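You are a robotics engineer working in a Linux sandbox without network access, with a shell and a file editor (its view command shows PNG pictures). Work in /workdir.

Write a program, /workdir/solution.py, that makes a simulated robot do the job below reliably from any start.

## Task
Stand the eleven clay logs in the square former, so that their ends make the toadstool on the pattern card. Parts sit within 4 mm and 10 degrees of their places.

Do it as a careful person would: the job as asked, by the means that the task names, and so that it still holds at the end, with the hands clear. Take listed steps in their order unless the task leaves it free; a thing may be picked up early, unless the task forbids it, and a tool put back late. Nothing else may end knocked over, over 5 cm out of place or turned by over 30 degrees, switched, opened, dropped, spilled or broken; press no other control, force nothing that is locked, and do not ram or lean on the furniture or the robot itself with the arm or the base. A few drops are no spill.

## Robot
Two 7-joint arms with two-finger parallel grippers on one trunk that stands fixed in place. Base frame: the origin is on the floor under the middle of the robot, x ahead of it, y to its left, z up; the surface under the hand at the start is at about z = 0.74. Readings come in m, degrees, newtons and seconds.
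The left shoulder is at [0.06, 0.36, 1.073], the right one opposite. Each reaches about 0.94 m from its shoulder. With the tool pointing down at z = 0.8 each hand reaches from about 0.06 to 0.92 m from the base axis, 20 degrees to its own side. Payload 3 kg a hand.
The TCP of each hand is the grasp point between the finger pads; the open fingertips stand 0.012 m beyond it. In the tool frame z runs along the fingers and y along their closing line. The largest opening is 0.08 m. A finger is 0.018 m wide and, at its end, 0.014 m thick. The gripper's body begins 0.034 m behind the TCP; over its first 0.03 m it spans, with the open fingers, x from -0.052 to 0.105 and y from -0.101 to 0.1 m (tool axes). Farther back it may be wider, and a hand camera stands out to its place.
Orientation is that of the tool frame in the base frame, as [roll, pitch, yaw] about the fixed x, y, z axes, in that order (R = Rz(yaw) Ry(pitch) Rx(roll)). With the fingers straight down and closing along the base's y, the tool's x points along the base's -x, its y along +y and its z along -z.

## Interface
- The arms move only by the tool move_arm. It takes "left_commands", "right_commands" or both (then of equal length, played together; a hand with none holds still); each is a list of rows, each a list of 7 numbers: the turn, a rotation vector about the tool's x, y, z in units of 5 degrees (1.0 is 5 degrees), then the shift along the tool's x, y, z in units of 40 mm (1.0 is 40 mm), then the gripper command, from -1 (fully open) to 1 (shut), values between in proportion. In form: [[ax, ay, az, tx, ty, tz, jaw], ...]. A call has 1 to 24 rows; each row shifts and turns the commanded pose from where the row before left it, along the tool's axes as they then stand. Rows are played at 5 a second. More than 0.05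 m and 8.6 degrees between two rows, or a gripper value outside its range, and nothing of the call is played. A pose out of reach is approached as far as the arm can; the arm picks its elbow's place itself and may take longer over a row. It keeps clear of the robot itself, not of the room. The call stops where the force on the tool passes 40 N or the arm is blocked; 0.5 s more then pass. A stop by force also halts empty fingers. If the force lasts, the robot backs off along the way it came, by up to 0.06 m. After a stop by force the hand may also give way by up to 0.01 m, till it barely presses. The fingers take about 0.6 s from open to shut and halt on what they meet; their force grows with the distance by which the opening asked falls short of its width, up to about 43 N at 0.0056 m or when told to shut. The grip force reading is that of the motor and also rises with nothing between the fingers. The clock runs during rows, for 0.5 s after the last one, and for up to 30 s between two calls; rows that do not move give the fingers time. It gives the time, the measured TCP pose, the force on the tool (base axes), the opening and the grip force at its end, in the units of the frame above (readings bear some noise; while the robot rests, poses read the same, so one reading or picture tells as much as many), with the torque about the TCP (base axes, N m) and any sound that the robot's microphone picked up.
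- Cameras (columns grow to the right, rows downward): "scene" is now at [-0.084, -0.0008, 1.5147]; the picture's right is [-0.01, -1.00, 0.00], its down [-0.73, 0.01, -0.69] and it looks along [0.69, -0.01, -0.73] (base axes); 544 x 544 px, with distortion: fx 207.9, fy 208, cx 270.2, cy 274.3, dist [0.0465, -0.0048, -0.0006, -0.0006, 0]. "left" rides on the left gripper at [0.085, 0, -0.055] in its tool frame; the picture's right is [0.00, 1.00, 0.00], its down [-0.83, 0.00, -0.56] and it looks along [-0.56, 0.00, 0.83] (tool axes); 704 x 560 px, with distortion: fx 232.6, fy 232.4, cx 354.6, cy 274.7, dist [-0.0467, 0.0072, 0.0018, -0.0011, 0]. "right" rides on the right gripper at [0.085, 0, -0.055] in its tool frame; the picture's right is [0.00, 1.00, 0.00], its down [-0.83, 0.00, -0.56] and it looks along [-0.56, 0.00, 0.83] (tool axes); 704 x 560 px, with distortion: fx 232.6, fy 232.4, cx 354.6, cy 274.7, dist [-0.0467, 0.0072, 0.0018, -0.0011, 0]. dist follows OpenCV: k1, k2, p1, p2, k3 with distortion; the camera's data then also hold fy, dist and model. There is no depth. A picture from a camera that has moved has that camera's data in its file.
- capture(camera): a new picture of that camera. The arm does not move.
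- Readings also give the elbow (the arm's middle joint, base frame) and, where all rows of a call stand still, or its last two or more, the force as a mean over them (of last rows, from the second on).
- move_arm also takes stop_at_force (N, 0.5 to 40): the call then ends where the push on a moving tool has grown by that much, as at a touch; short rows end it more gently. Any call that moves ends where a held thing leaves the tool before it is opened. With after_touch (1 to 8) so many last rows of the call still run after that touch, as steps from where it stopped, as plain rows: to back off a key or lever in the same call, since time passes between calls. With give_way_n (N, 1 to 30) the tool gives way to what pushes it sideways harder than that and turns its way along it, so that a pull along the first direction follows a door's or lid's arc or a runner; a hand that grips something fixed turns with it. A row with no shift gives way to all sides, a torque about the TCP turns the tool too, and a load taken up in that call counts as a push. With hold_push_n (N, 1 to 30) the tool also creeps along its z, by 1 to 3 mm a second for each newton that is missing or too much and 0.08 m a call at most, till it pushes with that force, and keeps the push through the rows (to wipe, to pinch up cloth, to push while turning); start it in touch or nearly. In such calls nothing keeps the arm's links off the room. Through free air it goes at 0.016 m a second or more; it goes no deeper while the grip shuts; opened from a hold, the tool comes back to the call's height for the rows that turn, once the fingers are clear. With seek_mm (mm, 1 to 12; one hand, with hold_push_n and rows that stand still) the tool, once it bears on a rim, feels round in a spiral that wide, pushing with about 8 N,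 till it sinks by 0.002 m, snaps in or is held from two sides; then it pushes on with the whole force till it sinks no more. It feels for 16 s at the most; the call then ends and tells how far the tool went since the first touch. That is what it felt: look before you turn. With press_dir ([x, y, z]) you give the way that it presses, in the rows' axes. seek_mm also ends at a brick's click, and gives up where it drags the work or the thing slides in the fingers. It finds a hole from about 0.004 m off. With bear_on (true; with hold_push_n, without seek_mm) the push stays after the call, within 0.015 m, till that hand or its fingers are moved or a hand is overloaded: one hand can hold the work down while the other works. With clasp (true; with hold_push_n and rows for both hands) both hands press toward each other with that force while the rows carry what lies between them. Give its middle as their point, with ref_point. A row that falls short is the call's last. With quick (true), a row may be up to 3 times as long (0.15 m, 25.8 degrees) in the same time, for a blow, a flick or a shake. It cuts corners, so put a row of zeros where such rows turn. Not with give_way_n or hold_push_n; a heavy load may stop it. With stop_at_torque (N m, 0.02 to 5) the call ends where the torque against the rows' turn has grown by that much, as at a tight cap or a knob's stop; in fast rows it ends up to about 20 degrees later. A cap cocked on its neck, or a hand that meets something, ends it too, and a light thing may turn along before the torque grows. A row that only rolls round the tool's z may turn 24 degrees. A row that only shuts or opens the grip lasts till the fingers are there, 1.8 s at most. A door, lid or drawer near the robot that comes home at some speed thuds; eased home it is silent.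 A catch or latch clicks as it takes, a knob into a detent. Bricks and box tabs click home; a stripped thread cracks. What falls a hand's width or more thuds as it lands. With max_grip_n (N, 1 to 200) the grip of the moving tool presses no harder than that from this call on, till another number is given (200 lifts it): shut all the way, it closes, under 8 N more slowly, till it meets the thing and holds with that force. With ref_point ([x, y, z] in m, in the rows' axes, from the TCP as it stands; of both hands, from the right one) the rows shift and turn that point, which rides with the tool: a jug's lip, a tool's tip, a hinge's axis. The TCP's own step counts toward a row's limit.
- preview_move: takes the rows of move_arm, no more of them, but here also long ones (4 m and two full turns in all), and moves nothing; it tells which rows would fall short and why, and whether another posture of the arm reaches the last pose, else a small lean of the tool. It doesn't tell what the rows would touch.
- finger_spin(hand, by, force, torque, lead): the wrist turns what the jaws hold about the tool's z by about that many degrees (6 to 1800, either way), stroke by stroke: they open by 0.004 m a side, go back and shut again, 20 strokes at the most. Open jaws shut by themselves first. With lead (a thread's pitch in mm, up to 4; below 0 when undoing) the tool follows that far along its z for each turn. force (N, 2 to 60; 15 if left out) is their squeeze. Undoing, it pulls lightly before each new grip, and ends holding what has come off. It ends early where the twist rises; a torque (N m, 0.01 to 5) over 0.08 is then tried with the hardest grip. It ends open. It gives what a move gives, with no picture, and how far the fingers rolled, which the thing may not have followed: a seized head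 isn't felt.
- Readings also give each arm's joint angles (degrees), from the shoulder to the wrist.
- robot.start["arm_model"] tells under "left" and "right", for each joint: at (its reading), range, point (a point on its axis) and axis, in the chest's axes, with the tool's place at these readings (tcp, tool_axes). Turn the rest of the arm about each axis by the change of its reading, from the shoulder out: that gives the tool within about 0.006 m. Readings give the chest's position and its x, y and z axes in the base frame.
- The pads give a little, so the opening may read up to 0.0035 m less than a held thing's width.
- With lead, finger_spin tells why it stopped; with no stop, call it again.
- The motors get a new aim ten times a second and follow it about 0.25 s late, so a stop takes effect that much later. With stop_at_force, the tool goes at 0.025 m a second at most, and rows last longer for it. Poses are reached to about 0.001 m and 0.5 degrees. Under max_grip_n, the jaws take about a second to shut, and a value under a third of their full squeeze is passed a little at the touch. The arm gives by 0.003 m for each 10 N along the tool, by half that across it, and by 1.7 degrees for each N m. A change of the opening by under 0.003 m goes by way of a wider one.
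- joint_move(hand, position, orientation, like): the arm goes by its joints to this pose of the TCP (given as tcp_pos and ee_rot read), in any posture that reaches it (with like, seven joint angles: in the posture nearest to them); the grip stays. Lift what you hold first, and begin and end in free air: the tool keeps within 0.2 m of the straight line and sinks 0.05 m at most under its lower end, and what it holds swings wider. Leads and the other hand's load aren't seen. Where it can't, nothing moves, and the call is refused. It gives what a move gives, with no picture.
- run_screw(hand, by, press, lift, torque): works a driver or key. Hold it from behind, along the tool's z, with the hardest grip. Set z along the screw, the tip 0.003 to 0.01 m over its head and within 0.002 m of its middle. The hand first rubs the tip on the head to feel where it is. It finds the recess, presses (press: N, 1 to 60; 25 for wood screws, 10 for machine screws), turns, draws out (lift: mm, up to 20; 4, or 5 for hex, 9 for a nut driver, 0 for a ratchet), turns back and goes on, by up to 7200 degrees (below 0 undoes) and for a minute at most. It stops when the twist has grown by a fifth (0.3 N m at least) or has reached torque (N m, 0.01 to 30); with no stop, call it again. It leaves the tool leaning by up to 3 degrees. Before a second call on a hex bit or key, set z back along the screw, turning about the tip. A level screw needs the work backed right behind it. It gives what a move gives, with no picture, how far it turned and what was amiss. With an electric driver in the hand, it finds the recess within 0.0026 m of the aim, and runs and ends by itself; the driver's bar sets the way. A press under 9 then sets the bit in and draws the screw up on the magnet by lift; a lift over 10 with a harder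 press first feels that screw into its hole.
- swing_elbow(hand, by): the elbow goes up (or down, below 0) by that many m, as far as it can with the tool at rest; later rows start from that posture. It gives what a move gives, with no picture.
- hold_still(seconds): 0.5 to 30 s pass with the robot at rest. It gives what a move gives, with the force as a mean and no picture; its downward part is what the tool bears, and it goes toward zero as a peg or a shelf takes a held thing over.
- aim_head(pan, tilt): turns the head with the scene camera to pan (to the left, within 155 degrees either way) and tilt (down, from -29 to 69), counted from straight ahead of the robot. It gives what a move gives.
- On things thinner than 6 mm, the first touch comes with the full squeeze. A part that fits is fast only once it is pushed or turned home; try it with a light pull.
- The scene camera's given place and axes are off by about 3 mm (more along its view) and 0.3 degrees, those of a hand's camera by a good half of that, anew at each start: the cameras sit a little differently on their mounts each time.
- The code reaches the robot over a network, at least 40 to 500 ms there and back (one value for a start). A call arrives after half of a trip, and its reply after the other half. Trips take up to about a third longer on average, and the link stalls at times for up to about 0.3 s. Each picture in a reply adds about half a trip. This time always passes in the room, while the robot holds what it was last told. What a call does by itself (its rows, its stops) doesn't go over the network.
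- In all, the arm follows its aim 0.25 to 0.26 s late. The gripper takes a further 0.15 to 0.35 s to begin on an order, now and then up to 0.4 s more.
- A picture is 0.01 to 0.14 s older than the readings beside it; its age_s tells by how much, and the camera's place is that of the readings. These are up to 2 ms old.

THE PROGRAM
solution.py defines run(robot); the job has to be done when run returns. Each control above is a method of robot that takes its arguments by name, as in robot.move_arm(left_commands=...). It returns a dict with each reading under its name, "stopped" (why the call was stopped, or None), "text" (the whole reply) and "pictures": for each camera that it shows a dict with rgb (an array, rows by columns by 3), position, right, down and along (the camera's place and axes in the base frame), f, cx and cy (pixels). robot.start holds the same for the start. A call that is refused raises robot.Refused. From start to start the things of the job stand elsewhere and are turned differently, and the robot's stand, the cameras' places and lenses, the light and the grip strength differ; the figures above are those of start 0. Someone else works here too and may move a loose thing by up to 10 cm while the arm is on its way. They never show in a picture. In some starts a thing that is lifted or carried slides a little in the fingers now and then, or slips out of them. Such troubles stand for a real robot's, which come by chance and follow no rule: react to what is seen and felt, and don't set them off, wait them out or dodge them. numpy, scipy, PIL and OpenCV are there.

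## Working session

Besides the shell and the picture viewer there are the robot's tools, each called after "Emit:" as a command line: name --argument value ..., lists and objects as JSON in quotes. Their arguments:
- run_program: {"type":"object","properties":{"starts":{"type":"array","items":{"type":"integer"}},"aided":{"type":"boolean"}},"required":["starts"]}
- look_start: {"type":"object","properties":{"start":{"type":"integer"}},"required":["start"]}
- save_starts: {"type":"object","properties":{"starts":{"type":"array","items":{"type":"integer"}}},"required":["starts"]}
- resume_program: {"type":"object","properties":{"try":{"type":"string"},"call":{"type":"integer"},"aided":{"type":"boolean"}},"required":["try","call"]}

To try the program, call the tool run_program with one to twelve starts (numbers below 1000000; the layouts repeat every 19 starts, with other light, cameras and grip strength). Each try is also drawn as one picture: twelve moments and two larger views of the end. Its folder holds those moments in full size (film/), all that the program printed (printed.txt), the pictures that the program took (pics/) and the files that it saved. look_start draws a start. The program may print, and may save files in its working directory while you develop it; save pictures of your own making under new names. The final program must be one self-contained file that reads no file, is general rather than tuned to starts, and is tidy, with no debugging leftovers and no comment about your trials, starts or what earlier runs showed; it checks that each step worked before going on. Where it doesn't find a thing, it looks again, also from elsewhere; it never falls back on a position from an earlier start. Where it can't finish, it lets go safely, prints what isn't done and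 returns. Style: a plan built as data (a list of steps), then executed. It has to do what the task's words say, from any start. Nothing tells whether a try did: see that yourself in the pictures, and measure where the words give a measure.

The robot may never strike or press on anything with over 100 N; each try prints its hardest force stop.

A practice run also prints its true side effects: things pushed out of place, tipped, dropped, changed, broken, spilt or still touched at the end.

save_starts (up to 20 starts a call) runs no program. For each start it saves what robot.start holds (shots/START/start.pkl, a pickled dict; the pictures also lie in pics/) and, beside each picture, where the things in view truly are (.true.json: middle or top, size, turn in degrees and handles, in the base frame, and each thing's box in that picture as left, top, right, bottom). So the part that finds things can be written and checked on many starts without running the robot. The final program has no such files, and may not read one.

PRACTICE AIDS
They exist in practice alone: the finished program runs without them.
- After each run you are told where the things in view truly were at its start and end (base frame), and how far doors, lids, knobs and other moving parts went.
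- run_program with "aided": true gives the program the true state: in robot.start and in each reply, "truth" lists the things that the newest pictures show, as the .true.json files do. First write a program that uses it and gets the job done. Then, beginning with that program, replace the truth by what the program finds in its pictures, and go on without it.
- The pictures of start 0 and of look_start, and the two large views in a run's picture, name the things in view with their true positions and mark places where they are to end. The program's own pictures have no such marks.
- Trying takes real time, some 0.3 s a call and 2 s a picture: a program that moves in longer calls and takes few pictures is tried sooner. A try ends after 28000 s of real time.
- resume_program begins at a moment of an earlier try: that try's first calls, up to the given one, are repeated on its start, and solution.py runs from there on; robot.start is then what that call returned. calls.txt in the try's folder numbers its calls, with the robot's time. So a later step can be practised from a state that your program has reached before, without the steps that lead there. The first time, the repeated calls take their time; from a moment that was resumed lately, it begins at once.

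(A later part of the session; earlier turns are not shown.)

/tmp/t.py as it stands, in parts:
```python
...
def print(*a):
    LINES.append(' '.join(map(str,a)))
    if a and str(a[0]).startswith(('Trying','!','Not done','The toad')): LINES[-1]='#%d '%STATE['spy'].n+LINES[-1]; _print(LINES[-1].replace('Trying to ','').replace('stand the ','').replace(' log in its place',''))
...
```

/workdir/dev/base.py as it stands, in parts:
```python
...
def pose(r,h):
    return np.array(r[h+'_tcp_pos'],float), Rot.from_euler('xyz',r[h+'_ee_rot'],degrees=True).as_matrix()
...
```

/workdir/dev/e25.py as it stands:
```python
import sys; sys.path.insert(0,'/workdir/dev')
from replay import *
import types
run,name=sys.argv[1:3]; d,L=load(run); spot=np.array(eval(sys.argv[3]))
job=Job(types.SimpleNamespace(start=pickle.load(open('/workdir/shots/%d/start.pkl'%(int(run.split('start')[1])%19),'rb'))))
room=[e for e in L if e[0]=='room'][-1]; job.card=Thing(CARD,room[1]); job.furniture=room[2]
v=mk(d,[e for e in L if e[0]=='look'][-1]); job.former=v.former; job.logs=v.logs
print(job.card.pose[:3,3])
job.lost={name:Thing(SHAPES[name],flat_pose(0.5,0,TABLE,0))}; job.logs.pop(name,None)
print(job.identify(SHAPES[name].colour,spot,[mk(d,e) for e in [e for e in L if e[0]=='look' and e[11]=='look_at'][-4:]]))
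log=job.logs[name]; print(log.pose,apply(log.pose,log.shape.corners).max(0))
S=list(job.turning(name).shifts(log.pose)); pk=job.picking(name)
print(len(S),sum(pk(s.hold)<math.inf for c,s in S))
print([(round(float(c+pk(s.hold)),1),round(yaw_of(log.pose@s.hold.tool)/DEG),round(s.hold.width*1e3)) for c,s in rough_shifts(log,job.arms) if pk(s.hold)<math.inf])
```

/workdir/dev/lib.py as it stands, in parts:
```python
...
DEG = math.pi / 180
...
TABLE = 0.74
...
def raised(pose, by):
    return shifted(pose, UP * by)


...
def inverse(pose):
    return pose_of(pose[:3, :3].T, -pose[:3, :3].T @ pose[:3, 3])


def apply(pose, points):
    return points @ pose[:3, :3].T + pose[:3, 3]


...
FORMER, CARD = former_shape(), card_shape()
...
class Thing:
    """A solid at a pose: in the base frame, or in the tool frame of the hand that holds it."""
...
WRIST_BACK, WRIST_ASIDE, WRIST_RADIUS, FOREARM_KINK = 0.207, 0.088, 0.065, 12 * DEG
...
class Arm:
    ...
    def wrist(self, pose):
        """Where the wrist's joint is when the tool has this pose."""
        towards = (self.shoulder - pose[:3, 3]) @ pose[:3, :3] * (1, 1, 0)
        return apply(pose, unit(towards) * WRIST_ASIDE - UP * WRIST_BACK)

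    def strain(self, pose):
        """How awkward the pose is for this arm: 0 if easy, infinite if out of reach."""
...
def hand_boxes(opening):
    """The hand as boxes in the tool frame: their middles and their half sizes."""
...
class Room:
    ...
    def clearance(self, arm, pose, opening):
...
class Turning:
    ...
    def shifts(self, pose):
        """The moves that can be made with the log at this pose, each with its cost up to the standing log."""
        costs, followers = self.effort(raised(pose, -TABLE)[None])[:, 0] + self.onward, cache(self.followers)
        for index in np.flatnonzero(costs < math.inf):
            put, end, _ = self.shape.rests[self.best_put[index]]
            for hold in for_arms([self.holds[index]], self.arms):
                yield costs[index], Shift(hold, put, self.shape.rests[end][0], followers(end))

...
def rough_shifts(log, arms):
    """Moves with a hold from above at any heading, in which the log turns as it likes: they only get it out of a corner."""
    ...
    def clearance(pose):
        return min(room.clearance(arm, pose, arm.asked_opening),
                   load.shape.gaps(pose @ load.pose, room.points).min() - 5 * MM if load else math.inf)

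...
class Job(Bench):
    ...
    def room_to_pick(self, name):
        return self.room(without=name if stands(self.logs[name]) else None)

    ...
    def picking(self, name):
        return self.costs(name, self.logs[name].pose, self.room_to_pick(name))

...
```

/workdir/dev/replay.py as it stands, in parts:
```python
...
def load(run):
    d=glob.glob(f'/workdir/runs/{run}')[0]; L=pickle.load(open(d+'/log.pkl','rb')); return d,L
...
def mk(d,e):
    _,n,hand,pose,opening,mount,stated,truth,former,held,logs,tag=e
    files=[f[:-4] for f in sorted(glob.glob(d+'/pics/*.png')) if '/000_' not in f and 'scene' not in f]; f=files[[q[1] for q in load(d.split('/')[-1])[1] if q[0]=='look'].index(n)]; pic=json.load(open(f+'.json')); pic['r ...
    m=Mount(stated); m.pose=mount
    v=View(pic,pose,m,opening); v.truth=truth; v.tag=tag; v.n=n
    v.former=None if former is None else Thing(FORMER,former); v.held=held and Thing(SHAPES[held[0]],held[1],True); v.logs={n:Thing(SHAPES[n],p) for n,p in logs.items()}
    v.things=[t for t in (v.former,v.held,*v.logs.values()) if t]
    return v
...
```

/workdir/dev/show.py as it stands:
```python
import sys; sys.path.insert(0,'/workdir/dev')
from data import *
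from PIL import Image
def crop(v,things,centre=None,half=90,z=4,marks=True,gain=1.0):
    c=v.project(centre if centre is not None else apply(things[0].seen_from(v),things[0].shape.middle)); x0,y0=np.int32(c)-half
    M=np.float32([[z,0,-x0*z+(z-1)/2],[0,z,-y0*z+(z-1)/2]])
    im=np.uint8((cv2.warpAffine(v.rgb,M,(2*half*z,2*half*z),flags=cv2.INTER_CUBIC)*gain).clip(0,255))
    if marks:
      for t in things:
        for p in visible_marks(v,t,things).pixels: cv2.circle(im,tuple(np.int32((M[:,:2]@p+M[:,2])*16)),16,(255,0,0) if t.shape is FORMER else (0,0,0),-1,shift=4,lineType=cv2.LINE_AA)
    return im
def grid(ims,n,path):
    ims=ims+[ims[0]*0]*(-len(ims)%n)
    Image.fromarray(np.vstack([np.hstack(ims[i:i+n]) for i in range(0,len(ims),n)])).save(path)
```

```bash
cd /workdir; export OMP_NUM_THREADS=1; head -60 runs/031_start91/log.txt | cut -c1-220; cat dev/replay.py; python dev/e25.py 031_start91 brown 0.883,0.099
```

```text
#18 survey [[85.5, 1.6, -57.8], [85.4, 1.1, -56.9]] 0.69 {} []
#18 pick brown left firm cost 2.8 pitch -22 roll 0 w 11.0 closing [-0. -1.  0.] put lean 0 put pitch -22
      former 0.58 (-0.1 0.7 -0.0|0.0 -0.0 -0.3)
   #21 measure brown 1 0.87 err (0.1 -0.8 0.0|-0.0 -0.0 0.3) 
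   width 10.9 (0.5 -0.0 -0.2|0.0 0.0 0.0)
#27 ! dropped brown 0.2 20
#28 Trying to stand the brown log in its place: the brown log slipped out of the fingers.
      former 0.66 (-0.3 0.4 -0.0|0.0 -0.0 -0.4)
   #37 measure brown 4 0.00 err centre [-134.   -47.7   71.9] tilt 90 vs 0 at (1.1 -0.6 47.9|-0.3 0.2 0.1)
#37 identify brown [0.749 0.053] 4 False 1s
      former 0.60 (-0.5 0.2 0.0|0.0 -0.0 -0.4)
#46 identify brown [0.866 0.104] 4 True 3s brown 0.82 centre [-0.3 -0.5 -0.5] tilt 90 vs 90
   #49 joint_move left [16.0, 3.0, -36.7, 123.5, 2.0, 54.0, -21.8] [-19.9, 2.5, -0.5, 123.4, -0.2, 54.0, -20.3] [0.5691, 0.55, 1.02] None
   #50 preview 2 every row is in reach
#50 pick yellow right firm cost 0.0 pitch 0 roll -0 w 14.8 closing [-0.71  0.71  0.  ] put lean 0 put pitch 0
      former 0.78 (-0.4 0.6 0.0|0.0 -0.0 -0.5)
   #52 measure yellow 1 0.85 err (-0.5 0.0 -0.0|-0.0 -0.0 -0.4) 
   width 14.3 (0.2 0.2 0.2|0.0 0.0 0.0)
   #56 held 0.89  change (-0.0 0.8 -0.3|0.0 -0.2 -1.6) err (-0.2 1.0 -0.9|-0.1 0.0 0.3) at (188.8 -63.1 39.1|-0.1 0.0 48.8)
   #58 STOP stopped in row 7 (right hand): touch [0.66, -0.084, 0.7847] [0.2, 0.2, -0.1] []
      former 0.79 (-0.4 0.8 0.0|0.0 -0.0 -0.4)
   #62 measure yellow 1 0.87 err (-1.0 -0.1 0.0|-0.0 -0.0 -0.8) 
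   #63 preview 5 every row is in reach
#63 pick yellow right firm cost 0.0 pitch -0 roll 0 w 14.8 closing [ 0.71 -0.71  0.  ] put lean 0 put pitch 0
      former 0.72 (0.2 -0.4 0.0|0.0 0.0 -0.7)
   #66 measure yellow 1 0.87 err (0.2 -0.4 0.0|-0.0 -0.0 -0.8) 
   width 14.4 (-0.3 -0.3 0.8|0.0 0.0 0.0)
   #70 held 0.84  change (0.4 -0.9 0.2|-0.5 -0.4 1.4) err (1.2 -0.1 -0.1|-0.6 -0.4 -0.6) tilt1 at (188.4 -62.8 40.9|-0.3 -0.7 52.1)
   #72 STOP stopped in row 7 (right hand): touch [0.662, -0.0838, 0.7844] [-0.7, -0.4, -0.2] []
      former 0.74 (-0.1 -0.3 0.0|0.0 0.0 -0.6)
   #76 measure yellow 1 0.88 err (0.4 -0.4 0.0|0.0 0.0 -0.7) 
   #79 preview 2 every row is in reach
#79 pick yellow left firm cost 0.0 pitch 0 roll 0 w 14.8 closing [-0.71  0.71  0.  ] put lean 0 put pitch 0
      former 0.70 (0.1 0.9 0.0|0.0 0.0 -0.3)
   #81 measure yellow 1 0.84 err (0.3 0.4 0.0|-0.0 -0.0 -0.6) 
   width 14.1 (-0.3 -0.3 0.2|0.0 0.0 0.0)
   #86 held 0.88  change (0.1 -0.2 -0.1|-0.6 -0.5 1.4) err (-0.3 0.2 0.3|-0.7 -0.3 -0.7) tilt1 at (141.0 -106.8 39.3|-0.5 -0.6 51.6)
   #88 STOP stopped in row 6 (left hand): touch [0.6365, -0.0232, 0.7848] [-0.1, -0.2, 0.2] []
      former 0.55 (0.3 0.6 0.0|0.0 0.0 -0.4)
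   #92 measure yellow 1 0.88 err (0.6 -0.2 0.0|-0.0 0.0 -0.4) 
   #93 preview 5 every row is in reach
#93 pick yellow left firm cost 0.0 pitch -0 roll -0 w 14.8 closing [ 0.71 -0.71  0.  ] put lean 0 put pitch 0
      former 0.64 (-0.9 0.1 0.0|0.0 0.0 -0.6)
   #96 measure yellow 1 0.90 err (0.0 -1.0 0.0|-0.0 -0.0 -0.5) 
   width 14.3 (-0.3 -0.3 -0.1|0.0 0.0 0.0)
   #101 held 0.86  change (0.3 -0.1 0.0|-0.0 -0.0 -2.1) err (-0.5 -0.2 0.0|-0.1 0.2 -1.2) at (141.1 -106.1 39.0|-0.2 0.1 48.4)
   #103 STOP stopped in row 8 (left hand): touch [0.6352, -0.0253, 0.785] [0.1, 1.2, 0.5] []
      former 0.64 (-0.4 0.1 0.0|0.0 0.0 -0.4)
   #107 measure yellow 1 0.91 err (0.1 -0.3 0.0|-0.0 -0.0 -1.2) 
   #110 joint_move left [-40.5, 2.6, 20.1, 123.3, -1.0, 54.1, -20.2] [-21.3, 2.4, 0.8, 123.4, 0.1, 54.0, -20.9] [0.5697, 0.5503, 1.0205] None
   #111 preview 2 every row is in reach
#111 pick yellow right firm cost 0.0 pitch -0 roll -0 w 14.8 closing [-0.71  0.71  0.  ] put lean 0 put pitch 0
      former 0.72 (-0.7 1.0 0.0|0.0 0.0 -0.3)
   #113 measure yellow 1 0.83 err (-0.6 0.1 0.0|-0.0 -0.0 -1.1) 
   width 14.2 (0.0 0.0 -0.1|0.0 0.0 0.0)
   #117 held 0.86  change (0.1 0.5 -0.4|-0.3 -0.5 -0.8) err (-0.6 0.8 -0.4|-0.3 -0.5 0.2) tilt1 at (143.3 -107.6 39.6|-0.1 -0.6 49.5)
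   #119 STOP stopped in row 7 (right hand): touch [0.6348, -0.0235, 0.7852] [1.0, -0.3, 0.1] []
      former 0.72 (-0.7 0.6 0.0|0.0 0.0 -0.4)
   #123 measure yellow 1 0.88 err (-0.1 -0.0 0.0|-0.0 -0.0 -0.5) 
   #124 preview 5 every row is in reach
import sys,json,os; sys.path.insert(0,'/workdir/dev')
from show import *
import functools
@functools.cache
def load(run):
    d=glob.glob(f'/workdir/runs/{run}')[0]; L=pickle.load(open(d+'/log.pkl','rb')); return d,L
def look(run,n):
    d,L=load(run); e=[e for e in L if e[0]=='look' and e[1]==n][0]
    return mk(d,e)
def mk(d,e):
    _,n,hand,pose,opening,mount,stated,truth,former,held,logs,tag=e
    files=[f[:-4] for f in sorted(glob.glob(d+'/pics/*.png')) if '/000_' not in f and 'scene' not in f]; f=files[[q[1] for q in load(d.split('/')[-1])[1] if q[0]=='look'].index(n)]; pic=json.load(open(f+'.json')); pic['rgb']=np.array(Image.open(f+'.png').convert('RGB'))
    m=Mount(stated); m.pose=mount
    v=View(pic,pose,m,opening); v.truth=truth; v.tag=tag; v.n=n
    v.former=None if former is None else Thing(FORMER,former); v.held=held and Thing(SHAPES[held[0]],held[1],True); v.logs={n:Thing(SHAPES[n],p) for n,p in logs.items()}
    v.things=[t for t in (v.former,v.held,*v.logs.values()) if t]
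    return v
def full(v,things=(),z=2,gain=1.2):
    im=np.uint8((cv2.resize(v.rgb,None,fx=z,fy=z,interpolation=cv2.INTER_CUBIC)*gain).clip(0,255))
    for t in things:
        for p in visible_marks(v,t,things).pixels: cv2.circle(im,tuple(np.int32(((p+.5)*z-.5)*16)),12,(255,0,255),-1,shift=4,lineType=cv2.LINE_AA)
    return im[:int(470*z)]
def tpose(t):
    if 'former' in t['name']: return flat_pose(*t['centre'][:2],TABLE,t['yaw']*DEG)
    s=SHAPES[t['name'][:-9]]; mid=(s.outline.max(0)+s.outline.min(0))/2
    return flat_pose(*t['centre'][:2],t['centre'][2]-0.02,t['yaw']*DEG)@flat_pose(-mid[0],-mid[1],0,0)
def dd(a,b,per=360):
    s,r=difference(a,b); s=s@a[:3,:3]; r=r@a[:3,:3]; r[2]=wrap(r[2],per*DEG)
    return np.r_[s*1e3,r/DEG]
def looks(pat,keep=lambda e:True):
    for d in sorted(glob.glob(f'/workdir/runs/{pat}')):
        if not os.path.exists(d+'/log.pkl'): continue
        d,L=load(d.split('/')[-1])
        for e in L:
            if e[0]=='look' and keep(e): v=mk(d,e); v.run=d.split('/')[-1]; yield v
np.set_printoptions(precision=2,suppress=True,linewidth=200)
[0.94 0.   0.74]
FalseTraceback (most recent call last):
  File "/workdir/dev/e25.py", line 11, in <module>
    log=job.logs[name]; print(log.pose,apply(log.pose,log.shape.corners).max(0))
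        ~~~~~~~~^^^^^^
KeyError: 'brown'
```

View /workdir/runs/031_start91/film.png

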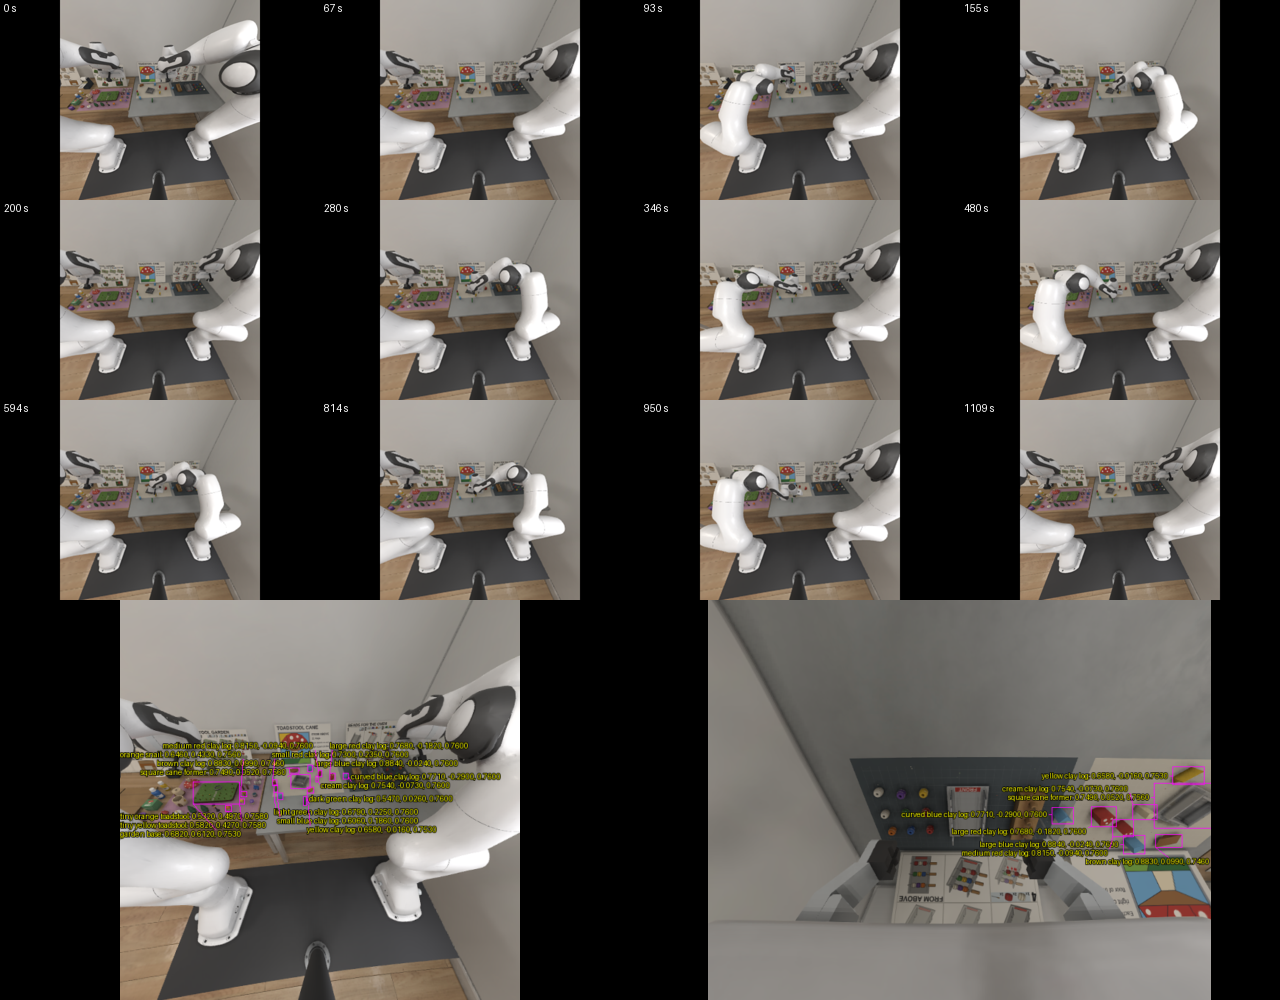

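```bash
cd /workdir; export OMP_NUM_THREADS=1; cat > dev/e60.py <<'EOF'
import sys; sys.path.insert(0,'/workdir/dev')
from replay import *
import types
run,name,n=sys.argv[1:4]; d,L=load(run)
job=Job(types.SimpleNamespace(start=pickle.load(open('/workdir/shots/%d/start.pkl'%(int(run.split('start')[1])%19),'rb'))))
room=[e for e in L if e[0]=='room'][-1]; job.card=Thing(CARD,room[1]); job.furniture=room[2]
v=mk(d,[e for e in L if e[0]=='look' and e[1]>=int(n)][0]); job.former=v.former; job.logs=v.logs
print(job.card.pose[:3,3])
log=job.logs[name]; print(log.pose,apply(log.pose,log.shape.corners))
S=list(job.turning(name).shifts(log.pose)); pk=job.picking(name); R=job.room_to_pick(name)
print(len(S),sum(pk(s.hold)<math.inf for c,s in S))
rows=[]
for c,s in S+list(rough_shifts(log,job.arms)):
    h=s.hold; T=log.pose@h.tool
    st=max(h.arm.strain(raised(T,b)) for b in (0,0.07)); cl=R.clearance(h.arm,T,min(h.width+0.005,0.08))
    rows.append((c,h.arm.side,st,cl*1e3,h.width*1e3,math.acos(-T[2,2])/DEG,math.atan2(T[1,2],T[0,2])/DEG,*T[:3,1]))
rows=np.array(rows)
print('reach ok',(rows[:,2]<99).sum(),'clear ok',(rows[:,3]>1.2).sum())
r=rows[rows[:,2]<99]; print(r[np.argsort(-r[:,3])][:25])
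r=rows[rows[:,3]>1.2]; print(r[:25])
EOF
python dev/e60.py 031_start91 brown 52
```

```text
[0.94 0.   0.74]
[[ 0.31  0.   -0.95  0.9 ]
 [-0.95 -0.   -0.31  0.11]
 [-0.    1.   -0.    0.75]
 [ 0.    0.    0.    1.  ]] [[0.89 0.14 0.75]
 [0.89 0.14 0.75]
 [0.9  0.11 0.74]
 [0.9  0.1  0.74]
 [0.91 0.07 0.75]
 [0.91 0.07 0.75]
 [0.85 0.12 0.75]
 [0.85 0.12 0.75]
 [0.86 0.1  0.74]
 [0.87 0.09 0.74]
 [0.87 0.06 0.75]
 [0.87 0.06 0.75]]
300 0
reach ok 35 clear ok 60
[[ 80.25   1.     1.15   0.56  75.67  30.   -15.     0.26   0.97  -0.  ]
 [ 16.17   1.     1.43  -0.98  64.25  32.    18.09   0.31  -0.95  -0.  ]
 [ 16.17   1.     1.43  -0.98  64.25  32.    18.09   0.31  -0.95  -0.  ]
 [ 15.86   1.     1.47  -2.31  64.25  32.    18.09   0.31  -0.95  -0.  ]
 [ 15.86   1.     1.47  -2.31  64.25  32.    18.09   0.31  -0.95  -0.  ]
 [ 82.12   1.     2.47  -3.97  52.4   45.   -60.    -0.87  -0.5    0.  ]
 [ 80.25   1.     1.69  -4.04  64.75  30.   -45.     0.71   0.71  -0.  ]
 [ 80.25   1.     1.25  -4.14  72.69  30.   -30.     0.5    0.87  -0.  ]
 [ 82.12   1.     0.23  -4.22  75.67  45.   -15.    -0.26  -0.97   0.  ]
 [ 76.75   1.     1.28  -4.5   75.67  30.   -15.     0.26   0.97  -0.  ]
 [ 17.     1.     0.97  -6.38  64.25  38.    18.09   0.31  -0.95  -0.  ]
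 [ 17.     1.     0.97  -6.38  64.25  38.    18.09   0.31  -0.95  -0.  ]
 [ 78.62   1.     2.57  -6.73  52.4   45.   -60.    -0.87  -0.5    0.  ]
 [ 76.75   1.     1.37  -7.08  72.69  30.   -30.     0.5    0.87  -0.  ]
 [ 16.69   1.     1.01  -7.92  64.25  38.    18.09   0.31  -0.95  -0.  ]
 [ 16.69   1.     1.01  -7.92  64.25  38.    18.09   0.31  -0.95  -0.  ]
 [ 76.75   1.     1.8   -8.69  64.75  30.   -45.     0.71   0.71  -0.  ]
 [  4.9    1.     1.43  -9.02  64.25  32.    18.09  -0.31   0.95   0.  ]
 [  4.9    1.     1.43  -9.02  64.25  32.    18.09  -0.31   0.95   0.  ]
 [ 78.62   1.     0.39  -9.17  75.67  45.   -15.    -0.26  -0.97   0.  ]
 [  4.58   1.     1.47  -9.77  64.25  32.    18.09  -0.31   0.95   0.  ]
 [  4.58   1.     1.47  -9.77  64.25  32.    18.09  -0.31   0.95   0.  ]
 [ 82.12   1.     0.34 -11.12  73.5   45.    -0.    -0.    -1.     0.  ]
 [ 78.62   1.     0.5  -12.87  73.5   45.    -0.    -0.    -1.     0.  ]
 [ 18.15   1.     0.59 -13.4   64.25  45.    18.09   0.31  -0.95  -0.  ]]
[[ 13.83   1.      inf   2.5   64.25   0.   108.09  -0.31   0.95   0.  ]
 [ 13.83  -1.      inf   2.5   64.25   0.   108.09  -0.31   0.95   0.  ]
 [ 14.34   1.      inf   2.32  64.25  16.    18.09  -0.31   0.95   0.  ]
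 [ 14.34  -1.      inf   2.32  64.25  16.    18.09  -0.31   0.95   0.  ]
 [ 14.34   1.      inf   2.32  64.25  16.    18.09   0.31  -0.95  -0.  ]
 [ 14.34  -1.      inf   2.32  64.25  16.    18.09   0.31  -0.95  -0.  ]
 [ 14.15   1.      inf   2.5   64.25   0.   108.09  -0.31   0.95   0.  ]
 [ 14.15  -1.      inf   2.5   64.25   0.   108.09  -0.31   0.95   0.  ]
 [ 14.15   1.      inf   2.5   64.25   0.   108.09  -0.31   0.95   0.  ]
 [ 14.15  -1.      inf   2.5   64.25   0.   108.09  -0.31   0.95   0.  ]
 [ 14.65   1.      inf   2.5   64.25  16.    18.09  -0.31   0.95   0.  ]
 [ 14.65  -1.      inf   2.5   64.25  16.    18.09  -0.31   0.95   0.  ]
 [ 14.65   1.      inf   2.5   64.25  16.    18.09   0.31  -0.95  -0.  ]
 [ 14.65  -1.      inf   2.5   64.25  16.    18.09   0.31  -0.95  -0.  ]
 [ 13.83   1.      inf   2.5   64.25   0.   108.09  -0.31   0.95   0.  ]
 [ 13.83  -1.      inf   2.5   64.25   0.   108.09  -0.31   0.95   0.  ]
 [ 14.34   1.      inf   2.32  64.25  16.    18.09  -0.31   0.95   0.  ]
 [ 14.34  -1.      inf   2.32  64.25  16.    18.09  -0.31   0.95   0.  ]
 [ 14.34   1.      inf   2.32  64.25  16.    18.09   0.31  -0.95  -0.  ]
 [ 14.34  -1.      inf   2.32  64.25  16.    18.09   0.31  -0.95  -0.  ]
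 [ 14.15   1.      inf   2.5   64.25   0.   108.09  -0.31   0.95   0.  ]
 [ 14.15  -1.      inf   2.5   64.25   0.   108.09  -0.31   0.95   0.  ]
 [ 14.15   1.      inf   2.5   64.25   0.   108.09  -0.31   0.95   0.  ]
 [ 14.15  -1.      inf   2.5   64.25   0.   108.09  -0.31   0.95   0.  ]
 [ 14.65   1.      inf   2.5   64.25  16.    18.09  -0.31   0.95   0.  ]]
```

```bash
cd /workdir; export OMP_NUM_THREADS=1; cat >> dev/e60.py <<'EOF'
def why(arm,pose,opening):
    middles,halves=hand_boxes(opening); pts=apply(inverse(pose),R.points)
    g=(np.abs(pts[:,None]-middles)-halves).max(2)-R.berths[:,None]
    i,j=np.unravel_index(g.argmin(),g.shape); w=arm.wrist(pose)
    downs=-pose[2,:3]; dep=middles@downs+halves@np.abs(downs)
    return 'box %d gap %.1f at %s | wrist %.1f | table box %d %.1f'%(j,g.min()*1e3,R.points[i].round(3),(min(np.linalg.norm(R.points-w,axis=1).min(),w[2]-TABLE)-WRIST_RADIUS)*1e3,dep.argmax(),(pose[2,3]-dep.max()-TABLE+0.003)*1e3)
al=[(c,s) for c,s in S+list(rough_shifts(log,job.arms))]
for k in np.argsort(-np.where(rows[:,2]<99,rows[:,3],-99))[:22]:
    h=al[k][1].hold; print(rows[k,:7],why(h.arm,log.pose@h.tool,min(h.width+0.005,0.08)))
print({n:l.pose[:2,3].round(3) for n,l in job.logs.items()},job.former.pose[:2,3])
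EOF
python dev/e60.py 031_start91 brown 52 | tail -23
```

```text
[ 80.25   1.     1.15   0.56  75.67  30.   -15.  ] box 8 gap 0.6 at [0.76 0.11 0.75] | wrist 61.5 | table box 0 2.5
[16.17  1.    1.43 -0.98 64.25 32.   18.09] box 7 gap -1.0 at [0.8  0.07 0.77] | wrist 70.6 | table box 0 7.5
[16.17  1.    1.43 -0.98 64.25 32.   18.09] box 7 gap -1.0 at [0.8  0.07 0.77] | wrist 70.6 | table box 0 7.5
[15.86  1.    1.47 -2.31 64.25 32.   18.09] box 7 gap -2.3 at [0.8  0.07 0.77] | wrist 68.2 | table box 0 5.0
[15.86  1.    1.47 -2.31 64.25 32.   18.09] box 7 gap -2.3 at [0.8  0.07 0.77] | wrist 68.2 | table box 0 5.0
[ 82.12   1.     2.47  -3.97  52.4   45.   -60.  ] box 6 gap -4.0 at [0.78 0.09 0.77] | wrist 34.3 | table box 0 0.6
[ 80.25   1.     1.69  -4.04  64.75  30.   -45.  ] box 6 gap -4.0 at [0.79 0.08 0.77] | wrist 63.6 | table box 0 2.5
[ 80.25   1.     1.25  -4.14  72.69  30.   -30.  ] box 6 gap -4.1 at [0.79 0.04 0.77] | wrist 58.4 | table box 0 2.5
[ 82.12   1.     0.23  -4.22  75.67  45.   -15.  ] box 6 gap -4.2 at [0.8  0.07 0.77] | wrist 11.9 | table box 0 0.6
[ 76.75   1.     1.28  -4.5   75.67  30.   -15.  ] box 8 gap -3.6 at [0.76 0.11 0.75] | wrist 55.4 | table box 0 -4.5
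[17.    1.    0.97 -6.38 64.25 38.   18.09] box 7 gap -6.4 at [0.8  0.07 0.77] | wrist 60.0 | table box 0 7.5
[17.    1.    0.97 -6.38 64.25 38.   18.09] box 7 gap -6.4 at [0.8  0.07 0.77] | wrist 60.0 | table box 0 7.5
[ 78.62   1.     2.57  -6.73  52.4   45.   -60.  ] box 6 gap -6.7 at [0.78 0.09 0.77] | wrist 28.0 | table box 0 -6.4
[ 76.75   1.     1.37  -7.08  72.69  30.   -30.  ] box 6 gap -7.1 at [0.79 0.04 0.77] | wrist 52.1 | table box 0 -4.5
[16.69  1.    1.01 -7.92 64.25 38.   18.09] box 7 gap -7.9 at [0.8  0.07 0.77] | wrist 57.7 | table box 0 5.0
[16.69  1.    1.01 -7.92 64.25 38.   18.09] box 7 gap -7.9 at [0.8  0.07 0.77] | wrist 57.7 | table box 0 5.0
[ 76.75   1.     1.8   -8.69  64.75  30.   -45.  ] box 6 gap -8.7 at [0.79 0.08 0.77] | wrist 57.3 | table box 0 -4.5
[ 4.9   1.    1.43 -9.02 64.25 32.   18.09] box 8 gap -9.0 at [0.77 0.08 0.77] | wrist 70.6 | table box 3 7.5
[ 4.9   1.    1.43 -9.02 64.25 32.   18.09] box 8 gap -9.0 at [0.77 0.08 0.77] | wrist 70.6 | table box 3 7.5
[ 78.62   1.     0.39  -9.17  75.67  45.   -15.  ] box 6 gap -9.2 at [0.8  0.07 0.77] | wrist 6.8 | table box 0 -6.4
[ 4.58  1.    1.47 -9.77 64.25 32.   18.09] box 8 gap -9.8 at [0.77 0.08 0.77] | wrist 68.2 | table box 3 5.0
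[ 4.58  1.    1.47 -9.77 64.25 32.   18.09] box 8 gap -9.8 at [0.77 0.08 0.77] | wrist 68.2 | table box 3 5.0
{'dark green': array([0.55, 0.03]), 'yellow': array([ 0.68, -0.09]), 'curved blue': array([ 0.76, -0.29]), 'small blue': array([0.6 , 0.19]), 'large blue': array([ 0.88, -0.03]), 'cream': array([ 0.75, -0.07]), 'large red': array([ 0.77, -0.18]), 'small red': array([0.73, 0.24]), 'medium red': array([ 0.81, -0.1 ]), 'light green': array([0.68, 0.22]), 'brown': array([0.9, 0.1])} [0.75 0.05]
```

```bash
cd /workdir; grep -n -E "pick brown|slipped|identify brown|dropped|width|STOP" runs/031_start88/log.txt | head -50 | cut -c1-200; echo; grep -h -A4 -E "pick brown.*w 6[0-9]" runs/0[2-3]*/log.txt | grep -E "pick|width|slipped|held|Trying" | cut -c1-190 | head -70
```

```text
2:#18 pick brown right firm cost 0.0 pitch -0 roll -0 w 11.0 closing [-0. -1.  0.] put lean 0 put pitch 0
5:   width 10.5 (0.3 -0.0 0.1|0.0 0.0 0.0)
6:#26 ! dropped brown 0.4 8
7:#27 Trying to stand the brown log in its place: the brown log slipped out of the fingers.
10:#36 identify brown [ 0.626 -0.082] 4 False 2s
12:#45 identify brown [ 0.67  -0.016] 4 True 8s brown 0.81 centre [-0.4 -0.3  0.3] tilt 78 vs 78
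15:#49 pick brown left rough cost 2.2 pitch -4 roll -12 w 40.0 closing [-0. -0. -1.] put lean 90 put pitch 20
23:#61 pick brown right rough cost 2.2 pitch 4 roll 12 w 40.0 closing [0. 0. 1.] put lean 90 put pitch -20
26:   width 38.9 (0.4 0.2 0.0|0.0 0.0 0.0)
27:   #69 STOP stopped in row 12 (right hand): the held thing left the tool; the commanded pose is now the measured one [0.5325, -0.3786, 0.9167] [0.1, 0.3, 0.3] ['heard: thud']
28:#70 Trying to stand the brown log in its place: the brown log slipped out of the fingers.
29:#79 identify brown [ 0.533 -0.382] 4 True 6s brown 0.88 centre [ 0.2 -0.3 -0.4] tilt 90 vs 91
31:#80 pick brown right rough cost 0.2 pitch -1 roll 0 w 64.3 closing [-1.  0.  0.] put lean 90 put pitch 0
33:   width 63.3 (-0.0 -0.4 0.6|0.0 0.0 0.0)
34:   #87 STOP stopped in row 9 (right hand): the held thing left the tool; the commanded pose is now the measured one [0.5247, -0.3444, 0.8486] [-0.1, 0.4, 1.1] []
35:#88 Trying to stand the brown log in its place: the brown log slipped out of the fingers.
36:#96 identify brown [ 0.536 -0.35 ] 4 False 0s
37:#105 identify brown [ 0.502 -0.456] 4 True 2s brown 0.87 centre [-0.4  0.1 -0.5] tilt 90 vs 90
39:#106 pick brown right rough cost 0.9 pitch -0 roll -0 w 40.0 closing [0. 0. 1.] put lean 90 put pitch -0
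41:   width 39.6 (-0.3 -0.2 0.0|0.0 0.0 0.0)
43:   #115 STOP stopped in row 8 (right hand): touch [0.4847, -0.3356, 0.7561] [0.9, 0.4, 0.3] []
45:#125 identify brown [ 0.485 -0.336] 4 True 3s brown 0.90 centre [-0.  -0.4 -0.5] tilt 90 vs 90
47:#126 pick brown right rough cost 1.5 pitch -30 roll -0 w 40.0 closing [-0. -0. -1.] put lean 90 put pitch 60
49:   width 39.3 (-0.1 -0.1 0.0|0.0 0.0 0.0)
51:   #137 STOP stopped in row 6 (right hand): touch [0.4786, -0.3171, 0.7787] [-0.3, -0.2, 0.2] []
53:#147 identify brown [ 0.485 -0.306] 4 True 8s brown 0.48 centre [ 4.8  7.4 -0.5] tilt 90 vs 90
55:#148 pick brown right rough cost 0.2 pitch 0 roll -0 w 64.3 closing [ 1. -0. -0.] put lean 90 put pitch -0
57:   width 63.0 (0.0 0.1 0.5|0.0 0.0 0.0)
58:   #154 STOP stopped in row 8 (right hand): the held thing left the tool; the commanded pose is now the measured one [0.472, -0.3287, 0.8482] [0.0, 0.8, -0.7] []
59:#155 Trying to stand the brown log in its place: the brown log slipped out of the fingers.
60:#164 identify brown [ 0.48  -0.338] 4 True 8s brown 0.49 centre [ 8.8  3.5 -0.5] tilt 90 vs 90
62:#165 pick brown right rough cost 0.2 pitch -32 roll 0 w 64.3 closing [-1.  0.  0.] put lean 0 put pitch 58
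68:#183 identify brown [ 0.438 -0.345] 4 True 3s brown 0.85 centre [-0.1  0.3 -0.5] tilt 90 vs 90
70:#184 pick brown right rough cost 0.2 pitch -32 roll 0 w 64.3 closing [-1.  0.  0.] put lean 0 put pitch 58
72:   width 63.3 (0.0 0.1 -0.1|0.0 0.0 0.0)
74:   #196 STOP stopped in row 8 (right hand): touch [0.4597, -0.3467, 0.7739] [-0.1, -0.1, 0.6] []
78:#215 identify brown [ 0.46  -0.336] 4 True 2s brown 0.82 (0.2 -0.2 0.0|0.0 0.0 0.2)
79:#215 pick brown right firm cost 0.0 pitch 0 roll 0 w 11.0 closing [0. 1. 0.] put lean 0 put pitch 0
81:   width 10.3 (0.8 0.0 -0.3|0.0 0.0 0.0)
92:   width 35.9 (0.0 -0.5 -0.1|0.0 0.0 0.0)
97:   #246 STOP stopped in row 11 (right hand): touch [0.6535, -0.0742, 0.7952] [1.1, -0.3, 0.3] []
104:   width 18.9 (-0.2 -0.7 0.2|0.0 0.0 0.0)
115:   width 17.0 (-0.1 -0.3 0.1|0.0 0.0 0.0)
125:   width 21.7 (0.0 -0.0 -0.6|0.0 0.0 0.0)
143:   width 24.9 (0.0 -0.1 -0.8|0.0 0.0 0.0)
144:#320 ! dropped small blue 0.4 8
145:#321 Trying to stand the small blue log in its place: the small blue log slipped out of the fingers.
165:   width 25.2 (-0.0 -0.1 0.3|0.0 0.0 0.0)
167:   #354 STOP stopped in row 4 (left hand): touch [0.5043, 0.026, 0.7741] [0.2, -0.4, 0.3] []
181:   width 25.3 (0.0 0.3 -0.3|0.0 0.0 0.0)

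#79 pick brown right rough cost 0.2 pitch -32 roll 0 w 64.3 closing [-1.  0.  0.] put lean 0 put pitch 58
   width 63.3 (-0.0 -0.4 0.3|0.0 0.0 0.0)
   #87 held 0.93  change (-0.3 0.2 0.2|0.2 -0.2 -0.3) err (-0.2 -0.6 0.3|0.5 -0.2 -0.4) at (121.0 -201.9 40.3|0.5 0.5 136.3)
#46 pick brown left rough cost 0.2 pitch -0 roll -0 w 64.3 closing [ 1. -0. -0.] put lean 90 put pitch -0
   width 63.1 (0.0 0.2 0.4|0.0 0.0 0.0)
   #52 held 0.92  change (0.2 0.6 0.0|0.1 -0.1 -0.0) err centre [ 0.1 -0.6  0.6] tilt 90 vs 90 at (-136.6 -68.8 47.8|89.1 15.2 14.9)
#65 pick brown left rough cost 0.2 pitch -32 roll 0 w 64.3 closing [-1.  0.  0.] put lean 0 put pitch 58
   width 63.4 (-0.0 -0.5 -0.3|0.0 0.0 0.0)
   #71 held 0.95  change (-0.2 0.6 0.5|0.2 0.2 -0.3) err (-0.5 -0.1 -0.0|0.2 0.3 -0.1) at (-126.4 -64.8 40.0|0.0 0.4 49.1)
#95 pick brown right rough cost 4.0 pitch 0 roll 0 w 64.3 closing [-1.  0.  0.] put lean 0 put pitch 0
   width 63.3 (-0.0 -0.1 -0.1|0.0 0.0 0.0)
   #101 held 0.87  change (-0.0 0.6 -0.2|0.2 -0.2 0.2) err (-0.0 0.1 -0.2|-0.0 -0.2 0.0) at (-119.3 -26.4 40.8|-0.0 -0.2 -2.1)
#80 pick brown right rough cost 0.2 pitch -1 roll 0 w 64.3 closing [-1.  0.  0.] put lean 90 put pitch 0
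   width 63.3 (-0.0 -0.4 0.6|0.0 0.0 0.0)
   #87 STOP stopped in row 9 (right hand): the held thing left the tool; the commanded pose is now the measured one [0.5247, -0.3444, 0.8486] [-0.1, 0.4, 1.1] []
#88 Trying to stand the brown log in its place: the brown log slipped out of the fingers.
#148 pick brown right rough cost 0.2 pitch 0 roll -0 w 64.3 closing [ 1. -0. -0.] put lean 90 put pitch -0
   width 63.0 (0.0 0.1 0.5|0.0 0.0 0.0)
   #154 STOP stopped in row 8 (right hand): the held thing left the tool; the commanded pose is now the measured one [0.472, -0.3287, 0.8482] [0.0, 0.8, -0.7] []
#155 Trying to stand the brown log in its place: the brown log slipped out of the fingers.
#165 pick brown right rough cost 0.2 pitch -32 roll 0 w 64.3 closing [-1.  0.  0.] put lean 0 put pitch 58
#173 Trying to stand the brown log in its place: the brown log is not as it was.
#184 pick brown right rough cost 0.2 pitch -32 roll 0 w 64.3 closing [-1.  0.  0.] put lean 0 put pitch 58
   width 63.3 (0.0 0.1 -0.1|0.0 0.0 0.0)
   #194 held 0.93  change (-0.1 0.7 0.7|0.3 -0.2 -0.2) err (0.2 0.3 0.2|0.5 -0.3 -0.5) at (213.1 -221.2 42.2|0.1 -0.7 -103.5)
#47 pick brown right rough cost 0.2 pitch 0 roll 0 w 64.3 closing [-1.  0.  0.] put lean 90 put pitch 0
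   width 63.2 (-0.0 -0.7 0.2|0.0 0.0 0.0)
   #55 held 0.93  change (-0.3 0.7 -0.9|0.8 0.1 -0.2) err centre [-0.4 -0.   1. ] tilt 91 vs 90 at (237.0 -165.8 48.3|33.0 108.3 107.3)
#69 pick brown right rough cost 0.2 pitch -32 roll 0 w 64.3 closing [-1.  0.  0.] put lean 0 put pitch 58
   width 63.2 (0.0 0.3 -0.6|0.0 0.0 0.0)
   #76 held 0.93  change (-0.3 0.6 0.6|0.3 0.1 -0.0) err (-0.4 0.1 -0.3|0.2 0.2 0.1) tilt1 at (249.9 -150.1 39.7|-0.2 0.3 145.9)
#51 pick brown left rough cost 0.2 pitch -32 roll 0 w 64.3 closing [-1.  0.  0.] put lean 0 put pitch 58
   width 63.3 (-0.0 -0.7 -0.2|0.0 0.0 0.0)
   #58 held 0.95  change (-0.1 -0.0 -0.3|0.0 0.0 -0.1) err (-0.4 -0.1 0.5|0.0 -0.1 0.1) at (-116.6 173.5 39.5|-0.1 -0.1 -155.4)
```

```bash
cd /workdir; grep -h "! press" -A12 runs/*/log.txt | grep -E "press|STOP|identify" | cut -c1-200 | head -30
```

```text
#162 ! press dark green (6.3 1.1 0.2|0.1 0.4 -1.5)
   #166 forget dark green press_home
#175 identify dark green [ 0.626 -0.081] 4 True 1s dark green 0.95 (-0.2 -0.0 0.2|-0.3 -0.0 -0.7)
#171 ! press dark green (6.1 -0.7 0.0|-0.9 0.2 1.2)
   #176 STOP stopped in row 10 (left hand): touch [0.6829, 0.0368, 0.8051] [-0.1, -0.7, 1.0] []
   #178 forget dark green press_home
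#186 ! press dark green (6.6 -0.3 -0.1|-0.1 -0.5 0.9)
   #189 STOP stopped in row 10 (right hand): touch [0.6831, 0.0353, 0.8051] [-0.2, -0.9, 1.1] []
   #191 forget dark green press_home
#200 identify dark green [0.709 0.019] 4 True 1s dark green 0.95 (-0.8 -0.3 -0.4|-0.3 0.3 0.3)
#483 ! press brown (0.4 0.1 2.5|-1.3 -1.8 -0.3)
   #488 forget brown press_home
#497 identify brown [ 0.698 -0.104] 4 True 1s brown 1.00 (1.9 -0.6 -0.3|-1.2 -0.2 -0.5)
```

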